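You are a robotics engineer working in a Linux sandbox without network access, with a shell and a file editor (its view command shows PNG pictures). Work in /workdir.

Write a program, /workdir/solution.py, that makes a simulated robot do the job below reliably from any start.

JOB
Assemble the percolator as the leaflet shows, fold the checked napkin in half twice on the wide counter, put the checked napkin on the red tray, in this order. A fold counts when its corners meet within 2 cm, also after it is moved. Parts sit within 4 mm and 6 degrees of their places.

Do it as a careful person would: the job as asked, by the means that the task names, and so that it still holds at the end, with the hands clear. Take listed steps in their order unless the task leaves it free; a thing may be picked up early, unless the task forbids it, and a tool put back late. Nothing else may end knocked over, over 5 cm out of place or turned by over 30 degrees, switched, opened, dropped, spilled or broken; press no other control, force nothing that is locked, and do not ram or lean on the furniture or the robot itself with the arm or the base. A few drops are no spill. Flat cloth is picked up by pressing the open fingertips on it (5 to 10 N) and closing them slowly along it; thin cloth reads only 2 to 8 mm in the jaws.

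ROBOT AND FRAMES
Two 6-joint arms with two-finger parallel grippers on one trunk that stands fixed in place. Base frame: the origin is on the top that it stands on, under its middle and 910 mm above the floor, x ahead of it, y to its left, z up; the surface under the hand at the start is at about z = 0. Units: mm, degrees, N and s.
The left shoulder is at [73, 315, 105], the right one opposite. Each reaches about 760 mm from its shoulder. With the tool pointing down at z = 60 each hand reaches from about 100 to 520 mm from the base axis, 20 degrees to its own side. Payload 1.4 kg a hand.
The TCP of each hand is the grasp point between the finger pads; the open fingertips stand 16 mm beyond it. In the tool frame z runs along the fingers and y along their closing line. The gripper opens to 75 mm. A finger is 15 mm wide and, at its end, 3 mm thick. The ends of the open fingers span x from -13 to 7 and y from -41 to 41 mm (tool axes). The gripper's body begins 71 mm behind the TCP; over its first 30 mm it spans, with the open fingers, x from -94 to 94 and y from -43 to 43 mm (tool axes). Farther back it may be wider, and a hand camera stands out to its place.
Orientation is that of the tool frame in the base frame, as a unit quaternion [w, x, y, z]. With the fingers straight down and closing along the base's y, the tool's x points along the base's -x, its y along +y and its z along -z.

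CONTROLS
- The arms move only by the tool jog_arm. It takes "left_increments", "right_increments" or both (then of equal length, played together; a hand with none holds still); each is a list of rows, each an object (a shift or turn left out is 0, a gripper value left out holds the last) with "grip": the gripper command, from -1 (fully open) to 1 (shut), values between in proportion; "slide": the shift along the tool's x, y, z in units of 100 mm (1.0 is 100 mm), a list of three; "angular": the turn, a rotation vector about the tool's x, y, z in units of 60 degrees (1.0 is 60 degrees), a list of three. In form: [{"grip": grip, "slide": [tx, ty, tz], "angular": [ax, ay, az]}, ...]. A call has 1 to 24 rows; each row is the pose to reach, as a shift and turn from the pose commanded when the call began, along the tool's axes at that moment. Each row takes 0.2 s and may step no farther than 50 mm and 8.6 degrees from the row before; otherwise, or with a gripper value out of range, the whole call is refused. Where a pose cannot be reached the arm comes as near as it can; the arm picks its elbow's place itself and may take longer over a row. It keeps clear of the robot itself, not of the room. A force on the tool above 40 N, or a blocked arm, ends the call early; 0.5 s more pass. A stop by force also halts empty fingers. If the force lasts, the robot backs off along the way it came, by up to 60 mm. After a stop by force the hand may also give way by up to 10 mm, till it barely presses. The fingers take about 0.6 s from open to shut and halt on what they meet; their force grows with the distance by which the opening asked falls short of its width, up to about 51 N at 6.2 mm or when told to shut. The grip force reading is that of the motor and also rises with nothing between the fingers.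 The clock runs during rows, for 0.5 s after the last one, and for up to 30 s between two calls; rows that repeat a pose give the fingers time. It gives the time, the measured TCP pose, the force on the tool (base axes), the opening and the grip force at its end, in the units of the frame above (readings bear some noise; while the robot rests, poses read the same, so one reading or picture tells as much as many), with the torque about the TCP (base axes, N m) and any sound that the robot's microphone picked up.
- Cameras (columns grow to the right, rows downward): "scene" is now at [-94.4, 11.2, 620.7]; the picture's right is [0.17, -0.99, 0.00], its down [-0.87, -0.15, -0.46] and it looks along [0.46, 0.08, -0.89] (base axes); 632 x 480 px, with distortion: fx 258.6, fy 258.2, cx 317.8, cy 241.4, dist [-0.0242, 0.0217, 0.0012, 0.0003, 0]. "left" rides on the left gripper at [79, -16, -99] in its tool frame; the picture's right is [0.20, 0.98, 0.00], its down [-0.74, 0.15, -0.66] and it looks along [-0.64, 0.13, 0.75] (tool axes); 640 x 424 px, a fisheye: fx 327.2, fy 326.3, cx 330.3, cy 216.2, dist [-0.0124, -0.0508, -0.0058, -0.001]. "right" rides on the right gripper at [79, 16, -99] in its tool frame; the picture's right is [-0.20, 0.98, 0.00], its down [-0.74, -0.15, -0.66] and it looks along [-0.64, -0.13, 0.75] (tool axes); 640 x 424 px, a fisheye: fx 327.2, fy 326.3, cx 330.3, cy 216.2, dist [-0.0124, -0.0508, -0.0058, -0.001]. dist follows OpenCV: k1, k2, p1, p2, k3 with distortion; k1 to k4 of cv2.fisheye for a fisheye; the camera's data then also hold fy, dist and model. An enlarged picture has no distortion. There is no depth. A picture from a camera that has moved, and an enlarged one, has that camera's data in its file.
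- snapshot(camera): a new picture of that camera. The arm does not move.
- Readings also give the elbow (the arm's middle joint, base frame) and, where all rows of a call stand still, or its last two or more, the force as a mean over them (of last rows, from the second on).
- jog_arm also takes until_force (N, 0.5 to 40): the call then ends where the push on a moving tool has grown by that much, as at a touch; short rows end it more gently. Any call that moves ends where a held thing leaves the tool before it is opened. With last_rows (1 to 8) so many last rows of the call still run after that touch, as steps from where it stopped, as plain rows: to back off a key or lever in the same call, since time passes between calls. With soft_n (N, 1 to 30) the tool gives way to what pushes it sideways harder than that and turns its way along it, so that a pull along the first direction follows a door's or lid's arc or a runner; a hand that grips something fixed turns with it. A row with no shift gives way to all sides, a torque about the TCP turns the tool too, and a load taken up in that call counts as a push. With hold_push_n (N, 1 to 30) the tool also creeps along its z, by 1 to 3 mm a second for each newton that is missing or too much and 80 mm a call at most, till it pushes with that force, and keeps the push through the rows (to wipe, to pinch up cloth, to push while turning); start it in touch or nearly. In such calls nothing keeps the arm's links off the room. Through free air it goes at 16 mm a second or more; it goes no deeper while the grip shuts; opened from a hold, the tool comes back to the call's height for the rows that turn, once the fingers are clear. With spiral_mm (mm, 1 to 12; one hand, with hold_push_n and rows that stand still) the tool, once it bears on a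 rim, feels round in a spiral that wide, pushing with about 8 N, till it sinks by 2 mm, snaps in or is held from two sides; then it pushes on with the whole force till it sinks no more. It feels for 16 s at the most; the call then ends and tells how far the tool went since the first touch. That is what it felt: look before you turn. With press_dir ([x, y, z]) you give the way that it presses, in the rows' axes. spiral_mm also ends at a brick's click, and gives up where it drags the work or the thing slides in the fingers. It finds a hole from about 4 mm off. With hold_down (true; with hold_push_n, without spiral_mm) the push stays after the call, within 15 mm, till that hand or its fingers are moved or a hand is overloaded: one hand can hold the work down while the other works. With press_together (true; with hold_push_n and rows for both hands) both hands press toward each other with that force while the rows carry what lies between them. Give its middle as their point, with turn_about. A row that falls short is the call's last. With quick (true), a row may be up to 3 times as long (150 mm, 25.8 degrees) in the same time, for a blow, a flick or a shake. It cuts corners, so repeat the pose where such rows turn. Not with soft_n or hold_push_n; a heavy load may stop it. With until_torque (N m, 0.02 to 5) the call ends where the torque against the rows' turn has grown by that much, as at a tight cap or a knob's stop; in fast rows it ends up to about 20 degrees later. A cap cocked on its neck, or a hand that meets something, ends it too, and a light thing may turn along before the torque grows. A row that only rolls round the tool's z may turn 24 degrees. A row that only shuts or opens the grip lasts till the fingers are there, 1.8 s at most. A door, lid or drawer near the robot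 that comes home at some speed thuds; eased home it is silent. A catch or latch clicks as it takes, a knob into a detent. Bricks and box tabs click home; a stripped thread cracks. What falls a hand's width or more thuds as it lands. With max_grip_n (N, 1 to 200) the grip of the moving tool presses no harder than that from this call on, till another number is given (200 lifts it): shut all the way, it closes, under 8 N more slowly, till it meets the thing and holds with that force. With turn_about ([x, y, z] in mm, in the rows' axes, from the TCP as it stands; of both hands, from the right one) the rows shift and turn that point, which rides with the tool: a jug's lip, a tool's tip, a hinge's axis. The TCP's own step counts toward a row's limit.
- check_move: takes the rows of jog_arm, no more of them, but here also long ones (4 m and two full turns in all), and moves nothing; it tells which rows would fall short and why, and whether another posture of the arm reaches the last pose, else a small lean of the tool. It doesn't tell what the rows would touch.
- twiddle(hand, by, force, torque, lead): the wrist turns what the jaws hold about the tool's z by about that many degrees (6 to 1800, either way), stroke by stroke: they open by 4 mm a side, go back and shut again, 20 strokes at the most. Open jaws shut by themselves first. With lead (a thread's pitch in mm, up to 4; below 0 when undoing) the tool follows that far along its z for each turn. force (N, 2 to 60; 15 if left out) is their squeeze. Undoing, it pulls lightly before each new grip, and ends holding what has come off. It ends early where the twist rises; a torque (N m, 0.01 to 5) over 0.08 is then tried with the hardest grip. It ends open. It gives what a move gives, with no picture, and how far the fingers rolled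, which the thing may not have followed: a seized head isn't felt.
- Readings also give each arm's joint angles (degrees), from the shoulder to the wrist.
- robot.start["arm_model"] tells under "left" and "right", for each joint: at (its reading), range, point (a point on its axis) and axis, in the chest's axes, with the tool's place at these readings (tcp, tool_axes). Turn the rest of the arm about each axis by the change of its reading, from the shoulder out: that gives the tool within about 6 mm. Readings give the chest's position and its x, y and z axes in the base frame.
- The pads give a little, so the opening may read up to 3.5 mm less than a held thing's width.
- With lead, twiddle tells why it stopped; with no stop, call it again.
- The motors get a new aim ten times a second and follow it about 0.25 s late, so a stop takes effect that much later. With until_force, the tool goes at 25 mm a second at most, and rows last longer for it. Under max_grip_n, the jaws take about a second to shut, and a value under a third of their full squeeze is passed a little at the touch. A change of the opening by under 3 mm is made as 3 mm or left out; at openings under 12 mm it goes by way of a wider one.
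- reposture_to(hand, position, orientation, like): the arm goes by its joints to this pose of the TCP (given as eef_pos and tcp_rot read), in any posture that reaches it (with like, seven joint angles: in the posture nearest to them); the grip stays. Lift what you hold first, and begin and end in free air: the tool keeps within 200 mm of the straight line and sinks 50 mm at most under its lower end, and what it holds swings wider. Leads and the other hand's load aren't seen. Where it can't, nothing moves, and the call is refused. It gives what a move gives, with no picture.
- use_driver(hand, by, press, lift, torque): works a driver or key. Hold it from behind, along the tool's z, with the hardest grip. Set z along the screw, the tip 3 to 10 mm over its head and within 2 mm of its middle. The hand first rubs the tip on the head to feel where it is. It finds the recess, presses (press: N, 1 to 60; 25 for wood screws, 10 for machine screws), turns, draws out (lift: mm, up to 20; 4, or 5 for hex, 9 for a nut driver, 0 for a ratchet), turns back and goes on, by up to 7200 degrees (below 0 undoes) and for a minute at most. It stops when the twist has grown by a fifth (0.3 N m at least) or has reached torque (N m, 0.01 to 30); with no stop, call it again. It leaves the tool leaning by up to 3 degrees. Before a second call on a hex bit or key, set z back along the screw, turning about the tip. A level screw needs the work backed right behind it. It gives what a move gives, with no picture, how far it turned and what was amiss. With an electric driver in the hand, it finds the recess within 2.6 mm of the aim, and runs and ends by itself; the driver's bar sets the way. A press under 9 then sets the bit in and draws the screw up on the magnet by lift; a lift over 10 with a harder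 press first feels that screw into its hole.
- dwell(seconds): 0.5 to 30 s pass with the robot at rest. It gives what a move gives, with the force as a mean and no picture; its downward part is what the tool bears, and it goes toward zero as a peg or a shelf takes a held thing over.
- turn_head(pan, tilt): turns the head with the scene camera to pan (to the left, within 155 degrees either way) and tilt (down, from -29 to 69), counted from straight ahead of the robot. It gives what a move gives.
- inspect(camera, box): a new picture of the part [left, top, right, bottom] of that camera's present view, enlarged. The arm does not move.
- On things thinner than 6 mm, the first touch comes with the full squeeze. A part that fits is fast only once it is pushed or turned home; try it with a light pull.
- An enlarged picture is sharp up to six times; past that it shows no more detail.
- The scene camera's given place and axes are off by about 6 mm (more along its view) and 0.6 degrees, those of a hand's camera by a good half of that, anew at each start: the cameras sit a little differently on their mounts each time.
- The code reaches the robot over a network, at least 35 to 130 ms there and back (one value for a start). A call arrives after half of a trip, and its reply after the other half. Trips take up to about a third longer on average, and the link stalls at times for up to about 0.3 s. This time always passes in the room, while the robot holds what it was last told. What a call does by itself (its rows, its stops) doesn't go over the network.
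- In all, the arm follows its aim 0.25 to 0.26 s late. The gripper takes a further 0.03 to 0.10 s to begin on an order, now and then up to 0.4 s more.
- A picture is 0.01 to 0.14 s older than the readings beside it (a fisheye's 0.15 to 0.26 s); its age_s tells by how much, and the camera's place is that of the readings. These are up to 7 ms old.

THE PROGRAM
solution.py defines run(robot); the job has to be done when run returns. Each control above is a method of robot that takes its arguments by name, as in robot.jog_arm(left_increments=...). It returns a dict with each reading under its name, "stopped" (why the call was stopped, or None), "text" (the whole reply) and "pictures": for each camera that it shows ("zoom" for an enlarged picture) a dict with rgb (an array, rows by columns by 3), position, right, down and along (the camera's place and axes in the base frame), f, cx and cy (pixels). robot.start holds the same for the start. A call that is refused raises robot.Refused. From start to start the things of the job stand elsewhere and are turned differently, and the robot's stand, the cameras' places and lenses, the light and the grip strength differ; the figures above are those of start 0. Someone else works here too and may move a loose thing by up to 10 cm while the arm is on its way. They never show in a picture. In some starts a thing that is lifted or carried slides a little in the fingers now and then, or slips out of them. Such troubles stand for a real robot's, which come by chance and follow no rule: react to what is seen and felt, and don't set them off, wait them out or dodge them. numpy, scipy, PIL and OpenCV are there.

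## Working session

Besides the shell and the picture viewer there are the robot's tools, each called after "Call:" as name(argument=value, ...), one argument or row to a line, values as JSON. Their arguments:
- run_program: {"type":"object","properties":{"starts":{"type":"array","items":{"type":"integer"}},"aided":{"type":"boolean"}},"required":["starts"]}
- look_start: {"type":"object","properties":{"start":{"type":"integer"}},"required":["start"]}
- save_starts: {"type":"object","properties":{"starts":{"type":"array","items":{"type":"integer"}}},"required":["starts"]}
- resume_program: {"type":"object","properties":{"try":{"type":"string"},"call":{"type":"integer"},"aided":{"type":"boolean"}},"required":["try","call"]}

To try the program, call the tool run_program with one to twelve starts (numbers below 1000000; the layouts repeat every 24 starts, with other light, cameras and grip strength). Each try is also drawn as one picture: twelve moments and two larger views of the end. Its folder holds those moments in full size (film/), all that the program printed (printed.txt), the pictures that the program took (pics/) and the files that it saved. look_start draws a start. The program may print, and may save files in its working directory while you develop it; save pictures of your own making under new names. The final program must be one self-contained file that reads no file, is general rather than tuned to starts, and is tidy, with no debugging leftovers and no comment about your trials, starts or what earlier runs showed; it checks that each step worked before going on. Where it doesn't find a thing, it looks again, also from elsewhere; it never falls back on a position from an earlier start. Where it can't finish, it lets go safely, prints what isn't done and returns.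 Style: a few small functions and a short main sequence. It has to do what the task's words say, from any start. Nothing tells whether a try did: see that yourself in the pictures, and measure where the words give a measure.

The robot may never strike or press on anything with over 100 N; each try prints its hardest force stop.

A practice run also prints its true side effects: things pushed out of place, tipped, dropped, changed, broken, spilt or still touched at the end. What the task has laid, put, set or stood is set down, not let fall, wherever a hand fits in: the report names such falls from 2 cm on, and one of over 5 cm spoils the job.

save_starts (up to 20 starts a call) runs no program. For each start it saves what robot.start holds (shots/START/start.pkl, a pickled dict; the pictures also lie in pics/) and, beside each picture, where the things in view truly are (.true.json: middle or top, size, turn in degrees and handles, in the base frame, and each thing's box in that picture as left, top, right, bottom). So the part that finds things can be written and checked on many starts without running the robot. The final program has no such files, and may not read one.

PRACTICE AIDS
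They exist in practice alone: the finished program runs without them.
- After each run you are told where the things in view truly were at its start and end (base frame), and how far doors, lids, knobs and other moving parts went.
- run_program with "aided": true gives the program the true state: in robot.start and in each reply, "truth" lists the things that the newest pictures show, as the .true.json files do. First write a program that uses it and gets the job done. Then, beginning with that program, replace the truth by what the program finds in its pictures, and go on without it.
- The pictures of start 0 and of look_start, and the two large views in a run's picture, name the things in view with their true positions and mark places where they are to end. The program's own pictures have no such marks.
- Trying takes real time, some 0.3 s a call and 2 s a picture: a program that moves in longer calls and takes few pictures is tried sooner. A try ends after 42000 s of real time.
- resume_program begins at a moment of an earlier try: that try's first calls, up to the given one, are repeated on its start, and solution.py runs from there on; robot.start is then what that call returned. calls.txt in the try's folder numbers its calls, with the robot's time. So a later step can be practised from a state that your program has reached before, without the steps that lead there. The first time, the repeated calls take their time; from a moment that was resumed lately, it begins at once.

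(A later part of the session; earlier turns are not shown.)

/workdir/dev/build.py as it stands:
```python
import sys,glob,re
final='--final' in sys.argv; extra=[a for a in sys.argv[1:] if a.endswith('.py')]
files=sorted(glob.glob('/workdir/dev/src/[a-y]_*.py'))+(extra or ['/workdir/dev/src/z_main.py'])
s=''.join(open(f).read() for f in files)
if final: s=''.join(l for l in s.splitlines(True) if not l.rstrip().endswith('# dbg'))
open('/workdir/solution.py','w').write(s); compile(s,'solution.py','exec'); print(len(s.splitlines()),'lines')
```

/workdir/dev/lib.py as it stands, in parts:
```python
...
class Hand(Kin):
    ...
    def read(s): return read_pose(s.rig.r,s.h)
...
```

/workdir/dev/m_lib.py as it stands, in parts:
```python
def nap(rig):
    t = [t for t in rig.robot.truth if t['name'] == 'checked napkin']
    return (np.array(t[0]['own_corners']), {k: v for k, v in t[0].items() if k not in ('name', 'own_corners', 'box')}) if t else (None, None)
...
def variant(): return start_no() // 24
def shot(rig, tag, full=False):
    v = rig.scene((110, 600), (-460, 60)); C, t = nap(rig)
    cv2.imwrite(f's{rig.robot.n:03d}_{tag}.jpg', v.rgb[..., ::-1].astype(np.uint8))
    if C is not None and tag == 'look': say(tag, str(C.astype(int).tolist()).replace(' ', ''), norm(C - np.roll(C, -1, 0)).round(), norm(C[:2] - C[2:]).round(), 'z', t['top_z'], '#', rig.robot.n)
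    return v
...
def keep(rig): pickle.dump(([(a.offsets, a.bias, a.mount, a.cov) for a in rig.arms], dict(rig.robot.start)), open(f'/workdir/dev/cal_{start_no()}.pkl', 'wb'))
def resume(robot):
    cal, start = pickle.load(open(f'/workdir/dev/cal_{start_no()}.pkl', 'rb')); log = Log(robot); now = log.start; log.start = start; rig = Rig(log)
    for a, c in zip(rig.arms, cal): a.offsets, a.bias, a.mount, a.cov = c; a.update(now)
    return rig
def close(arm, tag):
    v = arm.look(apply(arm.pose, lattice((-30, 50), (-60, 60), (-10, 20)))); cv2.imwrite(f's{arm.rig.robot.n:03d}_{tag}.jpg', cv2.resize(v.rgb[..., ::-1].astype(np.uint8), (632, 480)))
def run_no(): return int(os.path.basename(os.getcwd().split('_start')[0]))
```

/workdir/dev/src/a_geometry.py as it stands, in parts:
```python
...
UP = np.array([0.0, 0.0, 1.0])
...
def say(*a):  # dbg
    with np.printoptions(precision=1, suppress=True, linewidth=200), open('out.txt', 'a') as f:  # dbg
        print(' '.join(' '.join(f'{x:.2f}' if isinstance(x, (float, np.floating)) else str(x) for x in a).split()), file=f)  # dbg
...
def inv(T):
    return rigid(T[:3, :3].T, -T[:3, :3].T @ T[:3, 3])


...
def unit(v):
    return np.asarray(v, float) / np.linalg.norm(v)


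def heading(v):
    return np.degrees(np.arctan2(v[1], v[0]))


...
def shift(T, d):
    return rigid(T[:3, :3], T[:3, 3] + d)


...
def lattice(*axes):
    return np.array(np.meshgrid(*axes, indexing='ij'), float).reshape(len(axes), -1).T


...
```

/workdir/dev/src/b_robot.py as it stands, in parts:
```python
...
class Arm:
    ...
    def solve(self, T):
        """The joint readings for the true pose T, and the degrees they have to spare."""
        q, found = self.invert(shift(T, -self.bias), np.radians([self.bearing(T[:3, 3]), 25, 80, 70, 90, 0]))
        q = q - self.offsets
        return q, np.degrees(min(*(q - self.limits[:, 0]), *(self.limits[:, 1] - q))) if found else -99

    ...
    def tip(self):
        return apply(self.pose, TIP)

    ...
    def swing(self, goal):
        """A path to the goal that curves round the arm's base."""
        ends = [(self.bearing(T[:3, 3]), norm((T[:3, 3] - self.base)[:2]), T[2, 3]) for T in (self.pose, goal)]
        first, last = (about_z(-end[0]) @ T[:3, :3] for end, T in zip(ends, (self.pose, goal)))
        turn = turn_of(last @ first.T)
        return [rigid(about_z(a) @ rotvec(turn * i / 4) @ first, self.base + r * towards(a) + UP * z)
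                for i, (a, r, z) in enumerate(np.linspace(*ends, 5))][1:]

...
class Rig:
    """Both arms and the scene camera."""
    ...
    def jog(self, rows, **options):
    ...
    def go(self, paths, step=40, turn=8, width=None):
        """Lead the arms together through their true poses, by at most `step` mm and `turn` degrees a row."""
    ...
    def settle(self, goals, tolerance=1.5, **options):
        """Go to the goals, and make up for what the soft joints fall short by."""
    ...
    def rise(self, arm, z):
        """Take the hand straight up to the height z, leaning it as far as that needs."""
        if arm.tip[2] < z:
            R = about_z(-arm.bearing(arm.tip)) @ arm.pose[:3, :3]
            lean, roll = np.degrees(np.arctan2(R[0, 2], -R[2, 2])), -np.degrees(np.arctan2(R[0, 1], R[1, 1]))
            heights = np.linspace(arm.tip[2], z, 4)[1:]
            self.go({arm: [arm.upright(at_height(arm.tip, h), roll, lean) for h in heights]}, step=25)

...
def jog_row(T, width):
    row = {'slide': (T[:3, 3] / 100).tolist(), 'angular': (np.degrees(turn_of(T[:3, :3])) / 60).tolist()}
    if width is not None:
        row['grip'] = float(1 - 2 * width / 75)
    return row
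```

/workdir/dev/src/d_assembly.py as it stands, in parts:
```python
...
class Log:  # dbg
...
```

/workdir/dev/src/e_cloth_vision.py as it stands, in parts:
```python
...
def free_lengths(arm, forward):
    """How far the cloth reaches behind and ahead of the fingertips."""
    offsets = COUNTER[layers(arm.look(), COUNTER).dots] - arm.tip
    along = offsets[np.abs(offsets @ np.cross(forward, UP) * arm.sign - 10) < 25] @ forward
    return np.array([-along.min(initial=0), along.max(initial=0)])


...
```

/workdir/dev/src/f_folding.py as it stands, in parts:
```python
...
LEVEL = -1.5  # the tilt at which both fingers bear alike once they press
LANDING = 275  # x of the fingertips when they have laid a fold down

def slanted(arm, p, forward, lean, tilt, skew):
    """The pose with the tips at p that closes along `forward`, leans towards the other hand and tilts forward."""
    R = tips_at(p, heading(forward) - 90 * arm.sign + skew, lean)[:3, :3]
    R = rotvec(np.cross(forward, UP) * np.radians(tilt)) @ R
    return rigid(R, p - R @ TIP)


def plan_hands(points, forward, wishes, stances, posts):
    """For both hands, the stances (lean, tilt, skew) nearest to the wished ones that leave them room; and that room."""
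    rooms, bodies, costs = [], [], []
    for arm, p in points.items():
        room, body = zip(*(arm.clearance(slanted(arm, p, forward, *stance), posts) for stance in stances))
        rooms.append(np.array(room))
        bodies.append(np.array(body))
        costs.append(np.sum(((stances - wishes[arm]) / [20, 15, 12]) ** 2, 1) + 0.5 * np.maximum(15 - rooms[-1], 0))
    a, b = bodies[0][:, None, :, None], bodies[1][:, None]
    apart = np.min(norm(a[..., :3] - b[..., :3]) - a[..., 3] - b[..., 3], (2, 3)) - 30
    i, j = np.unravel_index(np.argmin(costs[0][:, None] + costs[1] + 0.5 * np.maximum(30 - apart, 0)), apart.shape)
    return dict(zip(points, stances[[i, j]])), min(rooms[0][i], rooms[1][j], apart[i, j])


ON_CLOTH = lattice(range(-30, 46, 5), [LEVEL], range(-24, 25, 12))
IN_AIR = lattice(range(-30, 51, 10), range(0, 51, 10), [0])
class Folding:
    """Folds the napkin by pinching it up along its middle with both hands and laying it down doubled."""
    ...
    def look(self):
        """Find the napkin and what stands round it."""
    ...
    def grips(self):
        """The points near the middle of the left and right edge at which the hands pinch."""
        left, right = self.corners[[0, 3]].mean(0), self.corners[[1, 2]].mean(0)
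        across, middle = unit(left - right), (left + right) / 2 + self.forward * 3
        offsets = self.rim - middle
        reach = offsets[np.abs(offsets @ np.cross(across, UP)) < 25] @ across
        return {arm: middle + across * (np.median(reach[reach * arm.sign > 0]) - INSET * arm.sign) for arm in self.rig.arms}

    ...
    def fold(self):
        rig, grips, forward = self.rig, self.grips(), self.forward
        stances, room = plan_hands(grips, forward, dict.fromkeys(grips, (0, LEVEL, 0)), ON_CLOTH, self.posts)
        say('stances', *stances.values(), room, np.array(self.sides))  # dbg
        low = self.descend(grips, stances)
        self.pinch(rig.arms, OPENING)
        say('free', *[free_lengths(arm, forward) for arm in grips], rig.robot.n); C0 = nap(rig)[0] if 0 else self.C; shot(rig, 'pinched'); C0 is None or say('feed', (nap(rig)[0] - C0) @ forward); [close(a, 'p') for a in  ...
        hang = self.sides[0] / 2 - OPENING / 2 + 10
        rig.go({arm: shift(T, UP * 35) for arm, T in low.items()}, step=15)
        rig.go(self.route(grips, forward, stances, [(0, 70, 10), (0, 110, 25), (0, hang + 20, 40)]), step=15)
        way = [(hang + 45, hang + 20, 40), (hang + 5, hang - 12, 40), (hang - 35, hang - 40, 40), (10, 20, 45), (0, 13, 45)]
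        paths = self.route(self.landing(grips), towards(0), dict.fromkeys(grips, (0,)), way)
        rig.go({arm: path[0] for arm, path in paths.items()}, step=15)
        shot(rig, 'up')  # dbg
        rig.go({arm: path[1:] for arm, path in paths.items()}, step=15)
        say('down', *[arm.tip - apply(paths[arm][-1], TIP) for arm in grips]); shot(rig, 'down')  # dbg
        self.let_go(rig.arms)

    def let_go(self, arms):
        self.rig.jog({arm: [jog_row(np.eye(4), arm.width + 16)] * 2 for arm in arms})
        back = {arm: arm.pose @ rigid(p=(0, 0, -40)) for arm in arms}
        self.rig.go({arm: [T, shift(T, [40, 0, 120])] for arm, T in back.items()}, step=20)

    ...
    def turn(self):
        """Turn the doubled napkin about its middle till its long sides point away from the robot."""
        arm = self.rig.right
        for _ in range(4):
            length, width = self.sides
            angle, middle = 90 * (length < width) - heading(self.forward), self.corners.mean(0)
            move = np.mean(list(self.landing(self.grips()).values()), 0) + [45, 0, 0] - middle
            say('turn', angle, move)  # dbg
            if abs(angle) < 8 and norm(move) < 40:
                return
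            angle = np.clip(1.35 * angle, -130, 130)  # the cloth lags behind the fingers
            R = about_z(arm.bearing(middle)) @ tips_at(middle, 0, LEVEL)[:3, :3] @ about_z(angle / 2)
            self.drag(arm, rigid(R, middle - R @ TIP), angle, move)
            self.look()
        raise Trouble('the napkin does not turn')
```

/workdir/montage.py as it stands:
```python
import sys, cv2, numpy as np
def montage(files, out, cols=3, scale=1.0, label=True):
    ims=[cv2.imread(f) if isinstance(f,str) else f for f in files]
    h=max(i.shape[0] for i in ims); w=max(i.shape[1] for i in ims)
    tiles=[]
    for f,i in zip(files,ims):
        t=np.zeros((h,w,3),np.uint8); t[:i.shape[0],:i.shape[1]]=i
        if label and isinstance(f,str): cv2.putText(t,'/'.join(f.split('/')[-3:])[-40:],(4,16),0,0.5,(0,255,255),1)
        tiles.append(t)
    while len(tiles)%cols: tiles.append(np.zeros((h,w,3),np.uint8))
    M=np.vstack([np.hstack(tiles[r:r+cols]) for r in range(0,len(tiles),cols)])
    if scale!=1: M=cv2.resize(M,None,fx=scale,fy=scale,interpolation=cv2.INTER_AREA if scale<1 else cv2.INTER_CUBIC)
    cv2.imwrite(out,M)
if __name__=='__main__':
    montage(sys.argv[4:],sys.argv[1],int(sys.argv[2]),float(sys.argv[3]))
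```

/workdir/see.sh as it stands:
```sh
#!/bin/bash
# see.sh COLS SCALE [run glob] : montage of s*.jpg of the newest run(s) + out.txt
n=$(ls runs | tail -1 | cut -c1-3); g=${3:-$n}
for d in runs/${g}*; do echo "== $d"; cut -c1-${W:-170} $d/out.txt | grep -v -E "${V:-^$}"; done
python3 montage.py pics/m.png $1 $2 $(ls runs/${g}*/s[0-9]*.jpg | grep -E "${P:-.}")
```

```bash
cd /workdir && V="^mount|^cal|^down|^obst" W=150 P="_p.jpg|up|s0[1-9]._look" ./see.sh 4 0.5 "03[234]"
```

```text
== runs/032_start4
33 60 9
look [[144,-105,1],[480,-136,1],[482,-130,2],[145,-113,2]] [337. 6. 337. 8.] [339. 336.] z 17.00 # 3
stances [30. -1.5 0. ] [25. -1.5 0. ] 30.96 [337.1 170.9]
pinch 2.20 3.70
free [138.3 109.5] [234.9 118.9] 18
feed [ 39.4 -21.9 -20.2 40.4]
look [[419,-110,1],[399,-125,3],[394,-113,3],[414,-123,1]] [25. 13. 22. 14.] [25. 15.] z 29.00 # 31
== runs/033_start4
33 60 16
look [[144,-105,1],[480,-136,1],[482,-130,2],[145,-113,2]] [337. 6. 337. 8.] [339. 336.] z 17.00 # 3
stances [30. -1.5 0. ] [25. -1.5 0. ] 30.99 [337.3 170.4]
pinch 2.70 5.80
free [89.4 25.3] [229.9 130.5] 18
feed [43.7 -5.3 -7.2 56.5]
look [[417,-139,1],[414,-110,1],[387,-96,1],[406,-166,1]] [29. 30. 73. 29.] [52. 57.] z 44.00 # 31
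== runs/034_start19
33 72 12
look [[152,-101,1],[491,-119,1],[497,-124,2],[159,-100,2]] [339. 8. 339. 7.] [346. 333.] z 17.00 # 3
stances [25. -1.5 0. ] [25. -1.5 0. ] 32.80 [326.4 163.2]
pinch 2.80 7.20
free [128.7 88.1] [139. 121.4] 18
feed [ 35.2 -29.1 -30.1 45.3]
NOTE None ['left hand out of reach, approached as far as the arm can: row 10 (row 10: the arm would meet the other arm; short by 6.0 mm and 3.0 degree
NOTE None ['right hand out of reach, approached as far as the arm can: row 1 (row 1: the arm would meet the other arm; short by 6.0 mm and 0.0 degrees
NOTE None ['left hand out of reach, approached as far as the arm can: row 1 (row 1: the arm would meet the other arm; short by 9.0 mm and 1.0 degrees)
look [[298,-87,1],[335,-122,1],[350,-116,1],[317,-89,2]] [51. 16. 43. 19.] [60. 38.] z 54.00 # 31
```

View /workdir/pics/m.png

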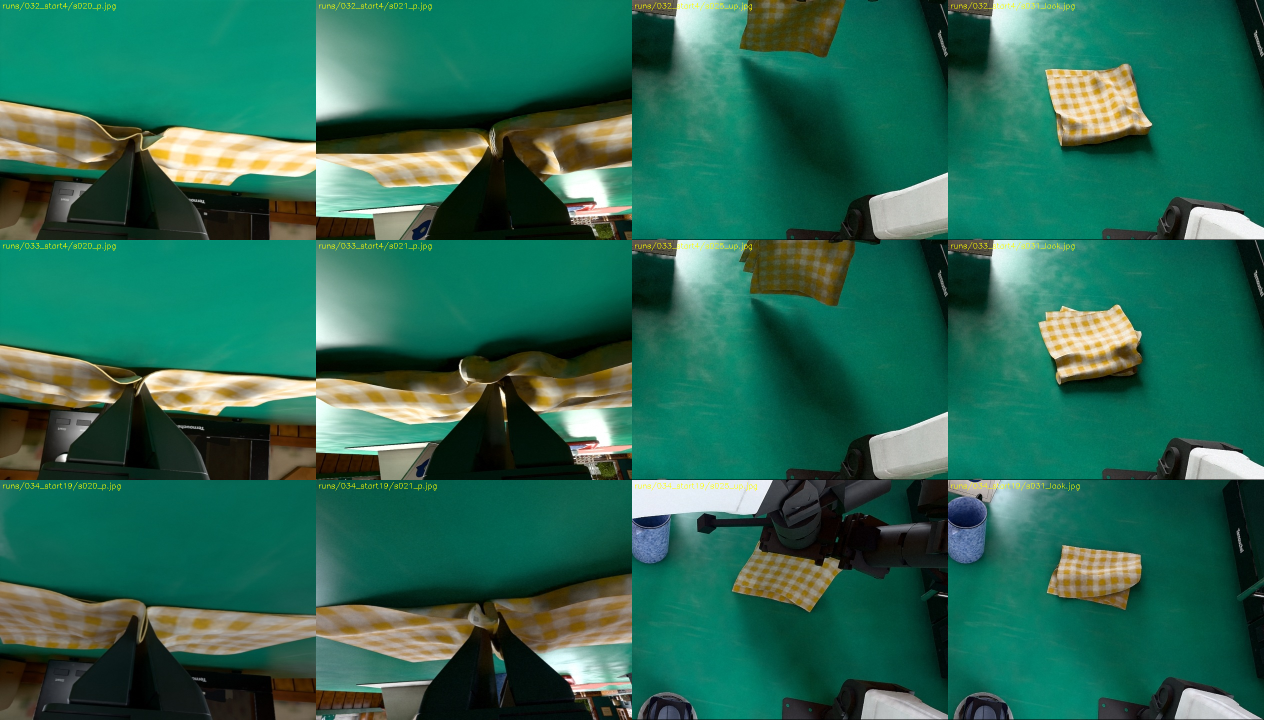

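```bash
cd /workdir && cat > dev/m_c1.py <<'E'
def run(robot):
    rig = resume(robot); F = Folding(rig); R = rig.right; mode = (run_no() - 35) % 2
    try:
        F.look()
        for k in range(3):
            C = F.corners
            if mode == 0: u = F.forward; e = (C[0] + C[1]) / 2; H = 160
            else: u = unit(C[3] - C[1]); e = C[1]; H = 215
            d = F.rim - e; e = e + u * (d[np.abs(d @ np.cross(u, UP)) < 12] @ u).min()
            P = lambda s, z, t=45, o=e: next(T for l in (0, 10, -10, 20, -20, 30, 40) for T in [slanted(R, o + u * s + UP * z, u, l, t, 0)] if R.solve(T)[1] > 2)
            rig.go({R: R.swing(P(30, 180))}, width=45); rig.go({R: P(0, 60)}); rig.settle({R: P(0, 24)}); rig.go({R: [P(5, 19), P(26, 18)]}, step=8)
            A = R.read; T = lambda z: inv(A) @ shift(A, -UP * z)
            rig.jog({R: [jog_row(T((45 - max(w, 10)) * .35), w) for w in (39, 33, 27, 21, 15, 0, 0, 0)]}); say('width', R.width, R.tip - e); close(R, 'g')
            o = np.array([270, -260, 0.]) if mode == 0 else np.array([265, -290, 0.])
            rig.go({R: [P(40, 40), P(H / 2, H * .7), P(H - 10, H + 25)]}, step=15); rig.go({R: P(H + 45, H + 25, o=o)}, step=15); shot(rig, 'up')
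            rig.go({R: [P(H + 5, H - 12, o=o), P(H - 35, H - 40, o=o), P(10, 20, o=o), P(0, 13, o=o)]}, step=15)
            F.let_go([R]); F.look()
    except (Trouble, StopIteration) as e: say('FAILED', e); shot(rig, 'fail')
E
python3 dev/build.py dev/m_lib.py dev/m_c1.py; ls runs | tail -1; tail -2 runs/032*/calls.txt
```

```text
1136 lines
034_start19
83 142.8 s jog_arm
84 142.8 s inspect
```

Call:
resume_program(
  try="032_start4",
  call=84,
  aided=true,
)

```text
start 4: the program ran to its end; ended at 227 s after 49 calls; force stops 0; side effects: none; picture: runs/035_start4/film.png
truly, at the start (base frame, mm): percolator middle [410.0, 139.0, 58.0], turned -155.0 degrees; pump stem middle [406.0, 322.0, 56.0], turned -88.0 degrees; coil spring middle [348.0, 385.0, 12.0], turned -88.0 degrees; coffee strainer middle [408.0, 449.0, 22.0], turned -88.0 degrees; spreader disc middle [276.0, 445.0, 10.0], turned -88.0 degrees; percolator lid middle [288.0, 321.0, 24.0], turned -88.0 degrees; checked napkin middle [375.0, -202.0, 0.0], its own corners [[186.0, -38.0, 1.0], [214.0, -380.0, 1.0], [555.0, -359.0, 1.0], [527.0, -17.0, 1.0]], 100% lying open; wide counter top [400.0, 20.0, 0.0], turned -90.0 degrees; red tray top [344.0, 381.0, 4.0], turned -88.0 degrees; red tray middle [344.0, 381.0, 6.0], turned -88.0 degrees; microwave door middle [481.0, -543.0, 144.0], turned to 0.0 degrees (shut 0.0, open 100.0); orange t-shirt middle [195.0, 744.0, 2.0], its own corners (two of the hem, then the upper outer ends) [[362.0, 975.0, 2.0], [29.0, 975.0, 2.0], [-57.0, 629.0, 3.0], [447.0, 629.0, 3.0]], the middle of its top edge [195.0, 541.0, 2.0], 100% lying open; microwave time dial middle [236.0, -518.0, 149.0], turned to 0.0 degrees (shut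 0.0, open 330.0); microwave stop button middle [258.0, -527.0, 47.0], slid to -0.0 (shut 0.0, open 2.0); microwave start button middle [214.0, -527.0, 47.0], slid to -0.0 (shut 0.0, open 2.0); microwave turntable middle [472.0, -713.0, 49.0], turned to 0.0 degrees (shut 0.0, open 90.0)
truly, at the end (base frame, mm): percolator middle [410.0, 139.0, 58.0], turned -155.0 degrees; pump stem middle [406.0, 322.0, 56.0], turned -88.0 degrees; coil spring middle [348.0, 385.0, 12.0], turned -88.0 degrees; coffee strainer middle [408.0, 449.0, 22.0], turned -88.0 degrees; spreader disc middle [276.0, 445.0, 10.0], turned -88.0 degrees; percolator lid middle [288.0, 321.0, 24.0], turned -88.0 degrees; checked napkin middle [360.0, -200.0, 19.0], its own corners [[483.0, -157.0, 1.0], [421.0, -151.0, 2.0], [299.0, -104.0, 1.0], [329.0, -145.0, 1.0]], 27% lying open; wide counter top [400.0, 20.0, 0.0], turned -90.0 degrees; red tray top [344.0, 381.0, 4.0], turned -88.0 degrees; microwave time dial middle [236.0, -518.0, 149.0], turned to 0.0 degrees (shut 0.0, open 330.0); microwave door middle [481.0, -543.0, 144.0], turned to 0.0 degrees (shut 0.0, open 100.0); red tray middle [344.0, 381.0, 6.0], turned -88.0 degrees; microwave stop button middle [258.0, -527.0, 47.0], slid to -0.0 (shut 0.0, open 2.0); microwave start button middle [214.0, -527.0, 47.0], slid to -0.0 (shut 0.0, open 2.0); glass dish middle [425.0, -728.0, 296.0], turned 180.0 degrees
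truly, parts that move: microwave door turns from 0 (shut) to 100 (open) degrees: 0 at the start, 0 to 0 on the way, 0 at the end; microwave time dial turns from 0 (shut) to 330 (open) degrees: 0 at the start, 0 to 0 on the way, 0 at the end; microwave stop button slides from 0 (shut) to 2 (open) mm: -0 at the start, -0 to -0 on the way, -0 at the end; microwave start button slides from 0 (shut) to 2 (open) mm: -0 at the start, -0 to -0 on the way, -0 at the end; microwave turntable turns from 0 (shut) to 90 (open) degrees: 0 at the start, 0 to 0 on the way, 0 at the end
```

Call:
resume_program(
  try="032_start4",
  call=84,
  aided=true,
)

```text
start 4: the program ran to its end; ended at 144 s after 4 calls; force stops 0; side effects: none; picture: runs/036_start4/film.png
truly, at the start (base frame, mm): percolator middle [410.0, 139.0, 58.0], turned -155.0 degrees; pump stem middle [406.0, 322.0, 56.0], turned -88.0 degrees; coil spring middle [348.0, 385.0, 12.0], turned -88.0 degrees; coffee strainer middle [408.0, 449.0, 22.0], turned -88.0 degrees; spreader disc middle [276.0, 445.0, 10.0], turned -88.0 degrees; percolator lid middle [288.0, 321.0, 24.0], turned -88.0 degrees; checked napkin middle [375.0, -202.0, 0.0], its own corners [[186.0, -38.0, 1.0], [214.0, -380.0, 1.0], [555.0, -359.0, 1.0], [527.0, -17.0, 1.0]], 100% lying open; wide counter top [400.0, 20.0, 0.0], turned -90.0 degrees; red tray top [344.0, 381.0, 4.0], turned -88.0 degrees; red tray middle [344.0, 381.0, 6.0], turned -88.0 degrees; microwave door middle [481.0, -543.0, 144.0], turned to 0.0 degrees (shut 0.0, open 100.0); orange t-shirt middle [195.0, 744.0, 2.0], its own corners (two of the hem, then the upper outer ends) [[362.0, 975.0, 2.0], [29.0, 975.0, 2.0], [-57.0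, 629.0, 3.0], [447.0, 629.0, 3.0]], the middle of its top edge [195.0, 541.0, 2.0], 100% lying open; microwave time dial middle [236.0, -518.0, 149.0], turned to 0.0 degrees (shut 0.0, open 330.0); microwave stop button middle [258.0, -527.0, 47.0], slid to -0.0 (shut 0.0, open 2.0); microwave start button middle [214.0, -527.0, 47.0], slid to -0.0 (shut 0.0, open 2.0); microwave turntable middle [472.0, -713.0, 49.0], turned to 0.0 degrees (shut 0.0, open 90.0)
truly, at the end (base frame, mm): percolator middle [410.0, 139.0, 58.0], turned -155.0 degrees; pump stem middle [406.0, 322.0, 56.0], turned -88.0 degrees; coil spring middle [348.0, 385.0, 12.0], turned -88.0 degrees; coffee strainer middle [408.0, 449.0, 22.0], turned -88.0 degrees; spreader disc middle [276.0, 445.0, 10.0], turned -88.0 degrees; percolator lid middle [288.0, 321.0, 24.0], turned -88.0 degrees; checked napkin middle [340.0, -208.0, 6.0], its own corners [[419.0, -110.0, 1.0], [399.0, -125.0, 3.0], [394.0, -113.0, 3.0], [414.0, -123.0, 1.0]], 27% lying open; wide counter top [400.0, 20.0, 0.0], turned -90.0 degrees; red tray top [344.0, 381.0, 4.0], turned -88.0 degrees; microwave time dial middle [236.0, -518.0, 149.0], turned to 0.0 degrees (shut 0.0, open 330.0); microwave door middle [481.0, -543.0, 144.0], turned to 0.0 degrees (shut 0.0, open 100.0); red tray middle [344.0, 381.0, 6.0], turned -88.0 degrees; microwave stop button middle [258.0, -527.0, 47.0], slid to -0.0 (shut 0.0, open 2.0); microwave start button middle [214.0, -527.0, 47.0], slid to -0.0 (shut 0.0, open 2.0); glass dish middle [425.0, -728.0, 296.0], turned 180.0 degrees
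truly, parts that move: microwave door turns from 0 (shut) to 100 (open) degrees: 0 at the start, 0 to 0 on the way, 0 at the end; microwave time dial turns from 0 (shut) to 330 (open) degrees: 0 at the start, 0 to 0 on the way, 0 at the end; microwave stop button slides from 0 (shut) to 2 (open) mm: -0 at the start, -0 to -0 on the way, -0 at the end; microwave start button slides from 0 (shut) to 2 (open) mm: -0 at the start, -0 to -0 on the way, -0 at the end; microwave turntable turns from 0 (shut) to 90 (open) degrees: 0 at the start, 0 to 0 on the way, 0 at the end
```

```bash
cd /workdir && V="^mount|^cal|^down|^obst" W=150 P="_g.jpg|up|s0[1-9]._look" ./see.sh 6 0.35 "03[56]"
```

```text
== runs/035_start4
look [[419,-110,1],[399,-125,3],[394,-113,3],[414,-123,1]] [25. 13. 22. 14.] [25. 15.] z 29.00 # 3
width 2.70 [27.7 2.5 10.4]
look [[415,-158,1],[404,-176,3],[396,-164,4],[417,-182,1]] [21. 14. 28. 24.] [20. 14.] z 29.00 # 18
width 2.40 [29.1 6.1 13.2]
look [[453,-164,1],[391,-181,3],[373,-164,1],[399,-169,1]] [64. 25. 26. 54.] [80. 15.] z 37.00 # 34
width 0.00 [26.8 5.9 5.8]
look [[483,-157,1],[421,-151,2],[299,-104,1],[329,-145,1]] [ 62. 131. 51. 154.] [191. 92.] z 53.00 # 49
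== runs/036_start4
look [[419,-110,1],[399,-125,3],[394,-113,3],[414,-123,1]] [25. 13. 22. 14.] [25. 15.] z 29.00 # 3
FAILED
```

View /workdir/pics/m.png

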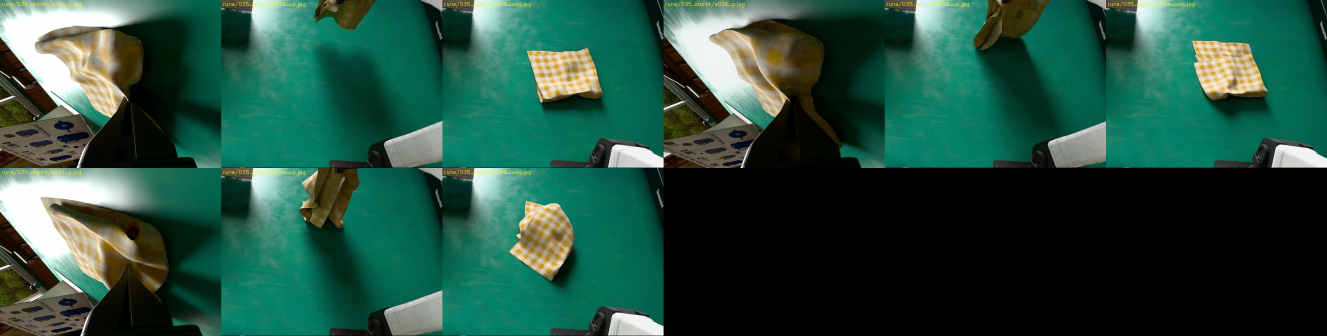

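```bash
cd /workdir && python3 - <<'E'
p='dev/src/f_folding.py'; s=open(p).read()
s=s.replace("angle, middle = 90 * (length < width) - heading(self.forward)","angle, middle = -90 * (length < width) - heading(self.forward)")
s=s.replace("self.forward * 3\n","self.forward * AHEAD\n").replace("LANDING = 275","AHEAD = 3\nLANDING = 275").replace("(2, 3)) - 30","(2, 3)) - 40")
s=s.replace("ON_CLOTH = lattice(range(-30, 46, 5), [LEVEL], range(-24, 25, 12))","ON_CLOTH = lattice(range(-30, 46, 5), [LEVEL], range(-24, 25, 12))")
s=s.replace("say('free', *[free_lengths(arm, forward) for arm in grips], rig.robot.n); C0 = nap(rig)[0] if 0 else self.C;","C0 = self.C;")
open(p,'w').write(s)
E
cat > dev/m_f1.py <<'E'
def run(robot):
    global INSET, OPENING, PRESS, AHEAD
    rig = Rig(Log(robot)); L, R = rig.arms; F = Folding(rig)
    try:
        rig.rise(L, L.tip[2] + 80); F.look(); F.fold(); F.look(); F.turn()
        INSET, OPENING, PRESS, AHEAD, tilt = [(33, 48, 8, -6, -.5), (33, 60, 6, -6, -.5), (28, 40, 9, -6, -.5), (28, 52, 6, -6, -1.5)][variant()]; ON_CLOTH[:, 1] = tilt
        F.fold(); keep(rig); F.look()
    except Trouble as e: say('FAILED', e); shot(rig, 'fail')
E
python3 dev/build.py dev/m_lib.py dev/m_f1.py
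```

```text
1127 lines
```

Call:
run_program(
  starts=[0,29,57,88],
  aided=true,
)

```text
start 0: the program ran to its end; ended at 90 s after 56 calls; force stops 0; side effects: none; picture: runs/037_start0/film.png
truly, at the start (base frame, mm): percolator middle [365.0, 108.0, 58.0], turned 176.0 degrees; pump stem middle [224.0, 380.0, 56.0], turned 122.0 degrees; coil spring middle [305.0, 354.0, 12.0], turned 122.0 degrees; coffee strainer middle [285.0, 269.0, 22.0], turned 122.0 degrees; spreader disc middle [397.0, 338.0, 10.0], turned 122.0 degrees; percolator lid middle [326.0, 440.0, 24.0], turned 122.0 degrees; checked napkin middle [422.0, -206.0, 0.0], its own corners [[238.0, -36.0, 1.0], [255.0, -379.0, 1.0], [597.0, -368.0, 1.0], [579.0, -26.0, 1.0]], 100% lying open; wide counter top [400.0, 70.0, 0.0], turned -90.0 degrees; red tray top [307.0, 360.0, 4.0], turned 122.0 degrees; red tray middle [307.0, 360.0, 6.0], turned 122.0 degrees; microwave door middle [481.0, -493.0, 144.0], turned to 0.0 degrees (shut 0.0, open 100.0); microwave time dial middle [236.0, -468.0, 149.0], turned to 0.0 degrees (shut 0.0, open 330.0); microwave stop button middle [258.0, -477.0, 47.0], slid to -0.0 (shut 0.0, open 2.0); microwave start button middle [214.0, -477.0, 47.0], slid to -0.0 (shut 0.0, open 2.0); orange t-shirt middle [195.0, 794.0, 2.0], its own corners (two of the hem, then the upper outer ends) [[362.0, 1025.0, 2.0], [29.0, 1025.0, 2.0], [-57.0, 679.0, 3.0], [447.0, 679.0, 3.0]], the middle of its top edge [195.0, 591.0, 2.0], 100% lying open; microwave turntable middle [472.0, -663.0, 49.0], turned to 0.0 degrees (shut 0.0, open 90.0)
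truly, at the end (base frame, mm): percolator middle [365.0, 108.0, 58.0], turned 176.0 degrees; pump stem middle [224.0, 380.0, 56.0], turned 122.0 degrees; coil spring middle [305.0, 354.0, 12.0], turned 122.0 degrees; coffee strainer middle [285.0, 269.0, 22.0], turned 122.0 degrees; spreader disc middle [397.0, 338.0, 10.0], turned 122.0 degrees; percolator lid middle [326.0, 440.0, 24.0], turned 122.0 degrees; checked napkin middle [330.0, -193.0, 2.0], its own corners [[519.0, -249.0, 1.0], [185.0, -283.0, 1.0], [165.0, -285.0, 1.0], [479.0, -273.0, 1.0]], 53% lying open; wide counter top [400.0, 70.0, 0.0], turned -90.0 degrees; red tray top [307.0, 360.0, 4.0], turned 122.0 degrees; microwave stop button middle [258.0, -477.0, 47.0], slid to -0.0 (shut 0.0, open 2.0); microwave door middle [481.0, -493.0, 144.0], turned to 0.0 degrees (shut 0.0, open 100.0); toaster cancel button middle [-10.0, -495.0, 38.0], slid to -0.0 (shut 0.0, open 2.0); microwave turntable middle [472.0, -663.0, 49.0], turned to 0.0 degrees (shut 0.0, open 90.0)
truly, parts that move: microwave door turns from 0 (shut) to 100 (open) degrees: 0 at the start, 0 to 0 on the way, 0 at the end; microwave time dial turns from 0 (shut) to 330 (open) degrees: 0 at the start, 0 to 0 on the way, 0 at the end; microwave stop button slides from 0 (shut) to 2 (open) mm: -0 at the start, -0 to -0 on the way, -0 at the end; microwave start button slides from 0 (shut) to 2 (open) mm: -0 at the start, -0 to -0 on the way, -0 at the end; microwave turntable turns from 0 (shut) to 90 (open) degrees: 0 at the start, 0 to 0 on the way, 0 at the end; toaster cancel button slides from 0 (shut) to 2 (open) mm: -0 at the start, -0 to -0 on the way, -0 at the end; toaster browning dial turns from 0 (shut) to 250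 (open) degrees: 100 at the start, 100 to 100 on the way, 100 at the end

start 29: the program ran to its end; ended at 75 s after 47 calls; force stops 0; side effects: none; picture: runs/037_start29/film.png
truly, at the start (base frame, mm): percolator middle [386.0, 98.0, 58.0], turned -168.0 degrees; pump stem middle [278.0, 461.0, 56.0], turned 86.0 degrees; coil spring middle [329.0, 393.0, 12.0], turned 86.0 degrees; coffee strainer middle [263.0, 336.0, 22.0], turned 86.0 degrees; spreader disc middle [394.0, 326.0, 10.0], turned 86.0 degrees; percolator lid middle [395.0, 450.0, 24.0], turned 86.0 degrees; checked napkin middle [353.0, -197.0, 0.0], its own corners [[136.0, -73.0, 1.0], [228.0, -403.0, 1.0], [560.0, -318.0, 1.0], [468.0, 12.0, 1.0]], 100% lying open; wide counter top [400.0, 70.0, 0.0], turned -90.0 degrees; red tray top [333.0, 397.0, 4.0], turned 86.0 degrees; red tray middle [333.0, 397.0, 6.0], turned 86.0 degrees; microwave door middle [481.0, -493.0, 144.0], turned to 0.0 degrees (shut 0.0, open 100.0); microwave time dial middle [236.0, -468.0, 149.0], turned to 0.0 degrees (shut 0.0, open 330.0); microwave stop button middle [258.0, -477.0, 47.0], slid to -0.0 (shut 0.0, open 2.0); orange t-shirt middle [195.0, 794.0, 2.0], its own corners (two of the hem, then the upper outer ends) [[362.0, 1025.0, 2.0], [29.0, 1025.0, 2.0], [-57.0, 679.0, 3.0], [447.0, 679.0, 3.0]], the middle of its top edge [195.0, 591.0, 2.0], 100% lying open; microwave start button middle [214.0, -477.0, 47.0], slid to -0.0 (shut 0.0, open 2.0); microwave turntable middle [472.0, -663.0, 49.0], turned to 0.0 degrees (shut 0.0, open 90.0)
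truly, at the end (base frame, mm): percolator middle [386.0, 98.0, 58.0], turned -168.0 degrees; pump stem middle [278.0, 461.0, 56.0], turned 86.0 degrees; coffee strainer middle [263.0, 336.0, 22.0], turned 86.0 degrees; percolator lid middle [395.0, 450.0, 24.0], turned 86.0 degrees; checked napkin middle [329.0, -202.0, 2.0], its own corners [[511.0, -265.0, 1.0], [169.0, -296.0, 1.0], [164.0, -289.0, 1.0], [502.0, -261.0, 2.0]], 50% lying open; wide counter top [400.0, 70.0, 0.0], turned -90.0 degrees; red tray top [333.0, 397.0, 4.0], turned 86.0 degrees; microwave time dial middle [236.0, -468.0, 149.0], turned to 0.0 degrees (shut 0.0, open 330.0); microwave stop button middle [258.0, -477.0, 47.0], slid to -0.0 (shut 0.0, open 2.0); microwave start button middle [214.0, -477.0, 47.0], slid to -0.0 (shut 0.0, open 2.0); microwave door middle [481.0, -493.0, 144.0], turned to 0.0 degrees (shut 0.0, open 100.0); toaster cancel button middle [-10.0, -495.0, 38.0], slid to -0.0 (shut 0.0, open 2.0); microwave turntable middle [472.0, -663.0, 49.0], turned to 0.0 degrees (shut 0.0, open 90.0)
truly, parts that move: microwave door turns from 0 (shut) to 100 (open) degrees: 0 at the start, 0 to 0 on the way, 0 at the end; microwave time dial turns from 0 (shut) to 330 (open) degrees: 0 at the start, 0 to 0 on the way, 0 at the end; microwave stop button slides from 0 (shut) to 2 (open) mm: -0 at the start, -0 to -0 on the way, -0 at the end; microwave start button slides from 0 (shut) to 2 (open) mm: -0 at the start, -0 to -0 on the way, -0 at the end; microwave turntable turns from 0 (shut) to 90 (open) degrees: 0 at the start, 0 to 0 on the way, 0 at the end; toaster cancel button slides from 0 (shut) to 2 (open) mm: -0 at the start, -0 to -0 on the way, -0 at the end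; toaster browning dial turns from 0 (shut) to 250 (open) degrees: 100 at the start, 100 to 100 on the way, 100 at the end

start 57: the program ran to its end; ended at 91 s after 58 calls; force stops 0; side effects: none; picture: runs/037_start57/film.png
truly, at the start (base frame, mm): percolator middle [412.0, 113.0, 58.0], turned 174.0 degrees; pump stem middle [229.0, 399.0, 56.0], turned 104.0 degrees; coil spring middle [299.0, 351.0, 12.0], turned 104.0 degrees; coffee strainer middle [253.0, 276.0, 22.0], turned 104.0 degrees; spreader disc middle [381.0, 307.0, 10.0], turned 104.0 degrees; percolator lid middle [344.0, 426.0, 24.0], turned 104.0 degrees; checked napkin middle [390.0, -178.0, 0.0], its own corners [[193.0, -23.0, 1.0], [237.0, -364.0, 1.0], [577.0, -326.0, 1.0], [533.0, 14.0, 1.0]], 100% lying open; wide counter top [400.0, 70.0, 0.0], turned -90.0 degrees; red tray top [301.0, 355.0, 4.0], turned 104.0 degrees; microwave door middle [481.0, -493.0, 144.0], turned to 0.0 degrees (shut 0.0, open 100.0); red tray middle [301.0, 355.0, 6.0], turned 104.0 degrees; microwave time dial middle [236.0, -468.0, 149.0], turned to 0.0 degrees (shut 0.0, open 330.0); microwave stop button middle [258.0, -477.0, 47.0], slid to -0.0 (shut 0.0, open 2.0); microwave start button middle [214.0, -477.0, 47.0], slid to -0.0 (shut 0.0, open 2.0); orange t-shirt middle [195.0, 794.0, 2.0], its own corners (two of the hem, then the upper outer ends) [[362.0, 1025.0, 2.0], [29.0, 1025.0, 2.0], [-57.0, 679.0, 3.0], [447.0, 679.0, 3.0]], the middle of its top edge [195.0, 591.0, 2.0], 100% lying open; microwave turntable middle [472.0, -663.0, 49.0], turned to 0.0 degrees (shut 0.0, open 90.0)
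truly, at the end (base frame, mm): percolator middle [412.0, 113.0, 58.0], turned 174.0 degrees; pump stem middle [229.0, 399.0, 56.0], turned 104.0 degrees; coil spring middle [299.0, 351.0, 12.0], turned 104.0 degrees; spreader disc middle [381.0, 307.0, 10.0], turned 104.0 degrees; percolator lid middle [344.0, 426.0, 24.0], turned 104.0 degrees; checked napkin middle [319.0, -194.0, 2.0], its own corners [[499.0, -265.0, 1.0], [155.0, -273.0, 1.0], [148.0, -270.0, 2.0], [488.0, -262.0, 2.0]], 49% lying open; wide counter top [400.0, 70.0, 0.0], turned -90.0 degrees; red tray top [301.0, 355.0, 4.0], turned 104.0 degrees; microwave stop button middle [258.0, -477.0, 47.0], slid to -0.0 (shut 0.0, open 2.0); microwave time dial middle [236.0, -468.0, 149.0], turned to 0.0 degrees (shut 0.0, open 330.0); microwave door middle [481.0, -493.0, 144.0], turned to 0.0 degrees (shut 0.0, open 100.0); toaster cancel button middle [-10.0, -495.0, 38.0], slid to -0.0 (shut 0.0, open 2.0); toaster browning dial middle [-70.0, -492.0, 38.0], turned to 100.0 degrees (shut 0.0, open 250.0)
truly, parts that move: microwave door turns from 0 (shut) to 100 (open) degrees: 0 at the start, 0 to 0 on the way, 0 at the end; microwave time dial turns from 0 (shut) to 330 (open) degrees: 0 at the start, 0 to 0 on the way, 0 at the end; microwave stop button slides from 0 (shut) to 2 (open) mm: -0 at the start, -0 to -0 on the way, -0 at the end; microwave start button slides from 0 (shut) to 2 (open) mm: -0 at the start, -0 to -0 on the way, -0 at the end; microwave turntable turns from 0 (shut) to 90 (open) degrees: 0 at the start, 0 to 0 on the way, 0 at the end; toaster cancel button slides from 0 (shut) to 2 (open) mm: -0 at the start, -0 to -0 on the way, -0 at the end; toaster browning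 dial turns from 0 (shut) to 250 (open) degrees: 100 at the start, 100 to 100 on the way, 100 at the end

start 88: the program ran to its end; ended at 93 s after 57 calls; force stops 0; side effects: none; picture: runs/037_start88/film.png
truly, at the start (base frame, mm): percolator middle [419.0, 35.0, 58.0], turned -173.0 degrees; pump stem middle [414.0, 209.0, 56.0], turned -82.0 degrees; coil spring middle [350.0, 265.0, 12.0], turned -82.0 degrees; coffee strainer middle [403.0, 335.0, 22.0], turned -82.0 degrees; spreader disc middle [272.0, 317.0, 10.0], turned -82.0 degrees; percolator lid middle [296.0, 195.0, 24.0], turned -82.0 degrees; checked napkin middle [323.0, -234.0, 0.0], its own corners [[143.0, -59.0, 1.0], [152.0, -402.0, 1.0], [494.0, -401.0, 1.0], [485.0, -58.0, 1.0]], 100% lying open; wide counter top [350.0, -30.0, 0.0], turned -90.0 degrees; red tray top [346.0, 261.0, 4.0], turned -82.0 degrees; red tray middle [346.0, 261.0, 6.0], turned -82.0 degrees; microwave door middle [431.0, -593.0, 144.0], turned to 0.0 degrees (shut 0.0, open 100.0); percolator leaflet middle [646.0, 113.0, 133.0], turned -83.0 degrees; microwave time dial middle [186.0, -568.0, 149.0], turned to 0.0 degrees (shut 0.0, open 330.0); microwave stop button middle [208.0, -577.0, 47.0], slid to -0.0 (shut 0.0, open 2.0); splint basket middle [580.0, 580.0, 43.0], turned -180.0 degrees; microwave start button middle [164.0, -577.0, 47.0], slid to -0.0 (shut 0.0, open 2.0)
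truly, at the end (base frame, mm): percolator middle [419.0, 35.0, 58.0], turned -173.0 degrees; pump stem middle [414.0, 209.0, 56.0], turned -82.0 degrees; coffee strainer middle [403.0, 335.0, 22.0], turned -82.0 degrees; spreader disc middle [272.0, 317.0, 10.0], turned -82.0 degrees; percolator lid middle [296.0, 195.0, 24.0], turned -82.0 degrees; checked napkin middle [325.0, -276.0, 3.0], its own corners [[508.0, -364.0, 1.0], [170.0, -367.0, 1.0], [161.0, -345.0, 1.0], [462.0, -349.0, 2.0]], 52% lying open; wide counter top [350.0, -30.0, 0.0], turned -90.0 degrees; red tray top [346.0, 261.0, 4.0], turned -82.0 degrees; microwave door middle [431.0, -593.0, 144.0], turned to 0.0 degrees (shut 0.0, open 100.0); microwave stop button middle [208.0, -577.0, 47.0], slid to -0.0 (shut 0.0, open 2.0); microwave start button middle [164.0, -577.0, 47.0], slid to -0.0 (shut 0.0, open 2.0); microwave turntable middle [422.0, -763.0, 49.0], turned to 0.0 degrees (shut 0.0, open 90.0)
truly, parts that move: microwave door turns from 0 (shut) to 100 (open) degrees: 0 at the start, 0 to 0 on the way, 0 at the end; microwave time dial turns from 0 (shut) to 330 (open) degrees: 0 at the start, 0 to 0 on the way, 0 at the end; microwave stop button slides from 0 (shut) to 2 (open) mm: -0 at the start, -0 to -0 on the way, -0 at the end; microwave start button slides from 0 (shut) to 2 (open) mm: -0 at the start, -0 to -0 on the way, -0 at the end; microwave turntable turns from 0 (shut) to 90 (open) degrees: 0 at the start, 0 to 0 on the way, 0 at the end; toaster cancel button slides from 0 (shut) to 2 (open) mm: -0 at the start, -0 to -0 on the way, -0 at the end
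```

```bash
cd /workdir && V="^mount|^cal|^down|^obst|# 5$" W=130 ./see.sh 6 0.35; python3 montage.py pics/m.png 4 0.42 $(for d in runs/037*; do ls $d/s0*.jpg | grep -E "_p.jpg|up|look" | tail -4; done)
```

```text
== runs/037_start0
stances [10. -1.5 0. ] [-15. -1.5 -12. ] 14.94 [335.9 335.3]
pinch 1.80 1.80
feed [ 52.2 27.2 -19.1 -24.1]
look [[414,3,1],[431,-338,1],[434,-358,1],[419,-18,1]] [341. 20. 340. 22.] [362. 320.] z 20.00 # 33
turn -95.26 [-26.8 -8.1 0. ]
look [[541,-200,1],[216,-308,1],[197,-314,1],[508,-233,1]] [342. 20. 321. 47.] [362. 301.] z 26.00 # 42
turn -16.94 [-23.5 -7. 0. ]
look [[519,-249,1],[185,-283,1],[165,-285,1],[479,-273,1]] [336. 20. 314. 47.] [356. 294.] z 28.00 # 51
turn -4.35 [-13.8 -0.5 0. ]
stances [30. -0.5 0. ] [25. -0.5 0. ] 29.80 [339.3 152.3]
FAILED the napkin is not where it was seen
== runs/037_start29
stances [ 5. -1.5 0. ] [-5. -1.5 0. ] 15.11 [344.8 343.8]
pinch 1.70 2.00
feed [ 27.5 44.7 -44.3 -15.2]
look [[428,-31,1],[405,-371,1],[398,-376,2],[421,-39,2]] [341. 9. 338. 11.] [346. 332.] z 16.00 # 33
turn -87.19 [-13.5 -0.5 0. ]
look [[511,-265,1],[169,-296,1],[164,-289,1],[502,-261,2]] [343. 9. 339. 10.] [348. 335.] z 17.00 # 42
turn -4.97 [-13.2 0.1 0. ]
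stances [35. -0.5 0. ] [35. -0.5 0. ] 18.61 [328.7 168.9]
FAILED the napkin is not where it was seen
== runs/037_start57
stances [ 5. -1.5 12. ] [ 0. -1.5 0. ] 13.92 [354. 350.]
pinch 1.90 1.90
feed [ 25.6 31.7 -13. -33.2]
look [[398,2,1],[420,-341,1],[417,-348,2],[391,-6,2]] [344. 8. 343. 11.] [351. 336.] z 25.00 # 33
turn -94.86 [-20.5 -9.6 0. ]
look [[509,-105,1],[271,-354,1],[263,-356,2],[500,-110,2]] [344. 8. 342. 10.] [351. 335.] z 25.00 # 42
turn -43.40 [-15.8 -9.6 0. ]
look [[499,-265,1],[155,-273,1],[148,-270,2],[488,-262,2]] [344. 8. 340. 11.] [351. 333.] z 25.00 # 51
turn 0.87 [-6.5 0.4 0. ]
stances [25. -0.5 0. ] [25. -0.5 0. ] 30.04 [338.9 161.2]
FAILED the napkin is not where it was seen
== runs/037_start88
stances [ 5. -1.5 12. ] [ 0. -1.5 0. ] 25.12 [339.9 341.7]
pinch 2.00 2.00
feed [ 40. 39. -26. -24.]
look [[441,-98,1],[440,-441,1],[420,-454,1],[412,-129,1]] [343. 24. 325. 42.] [357. 313.] z 28.00 # 33
turn -94.68 [-38.2 -4.5 0. ]
look [[540,-317,1],[210,-410,1],[196,-392,1],[492,-317,2]] [343. 23. 305. 48.] [352. 297.] z 30.00 # 44
turn -14.32 [-27.4 8.2 0. ]
look [[508,-364,1],[170,-367,1],[161,-345,1],[462,-349,2]] [338. 24. 301. 48.] [348. 293.] z 30.00 # 53
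turn 0.78 [-12.9 4.4 0. ]
stances [30. -1.5 0. ] [20. -1.5 0. ] 30.60 [335.7 159.3]
FAILED the napkin is not where it was seen
```

View /workdir/pics/m.png

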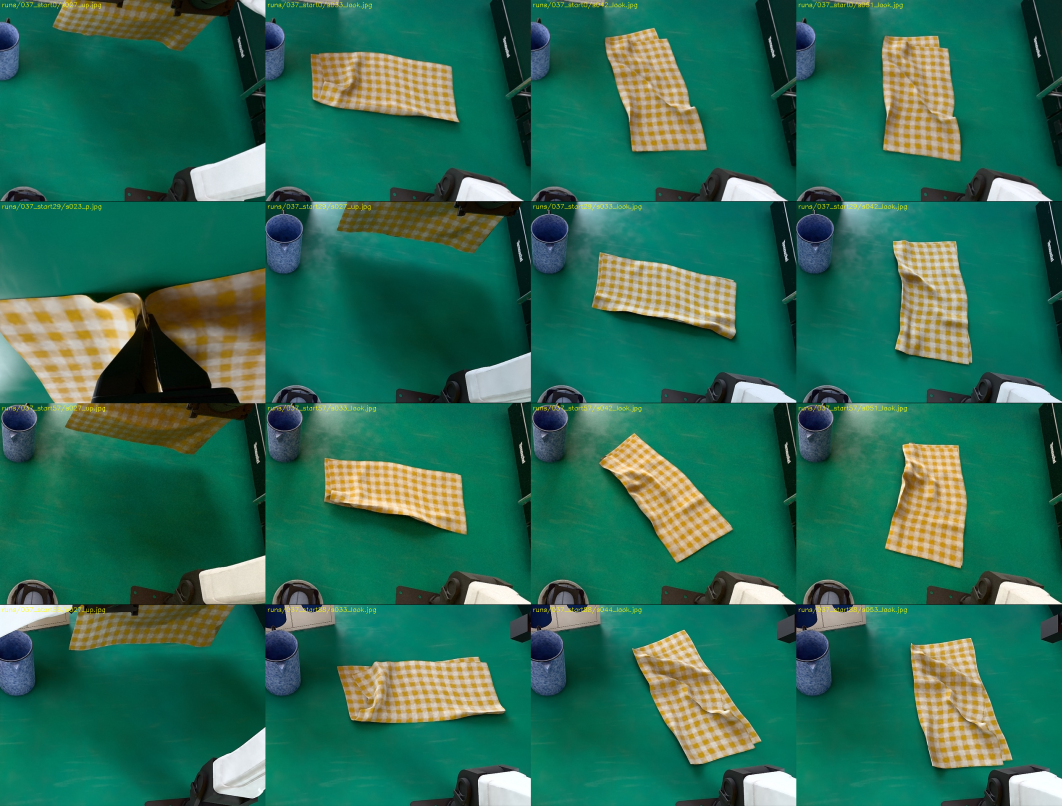

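```bash
cd /workdir && grep -h -E "^cal|^down" runs/037_start{0,88}/out.txt | cut -c1-60 | paste - - - ; python3 montage.py pics/m.png 4 0.52 $(for s in 0 88 57; do ls runs/037_start$s/s02*.jpg | grep -E "_p.jpg|pinched|down"; done)
```

```text
cal l [-8. 8. -1. 3. -1. 2.] 0.98 1.00	cal r [-9. 16. -1. -1. -1. -2.] 0.99 1.00	cal l [ 1. 3. 0. -0. -0. 0.] 0.97 1.00
cal r [ 1. -0. 2. 0. -0. -0.] 0.98 0.99	down [ 1.1 -0.1 1.4] [5. 2.4 0.9]	cal l [-1. 0. -1. 1. -0. -0.] 0.92 0.99
cal r [ 1. -0. 1. -1. -0. -0.] 0.69 0.98	cal l [ -8. -16. -4. -1. -3. -2.] 0.99 1.00	cal r [ 0. -9. 1. 0. 2. 0.] 0.98 0.99
cal l [ 2. 1. -0. 0. 1. 0.] 0.98 0.99	cal r [-1. -0. -0. 0. -0. -0.] 0.96 0.96	down [ 4.5 -1.2 1.3] [8.6 1.9 1.2]
cal l [ 3. 3. -1. -0. -1. -0.] 0.63 0.99		
```

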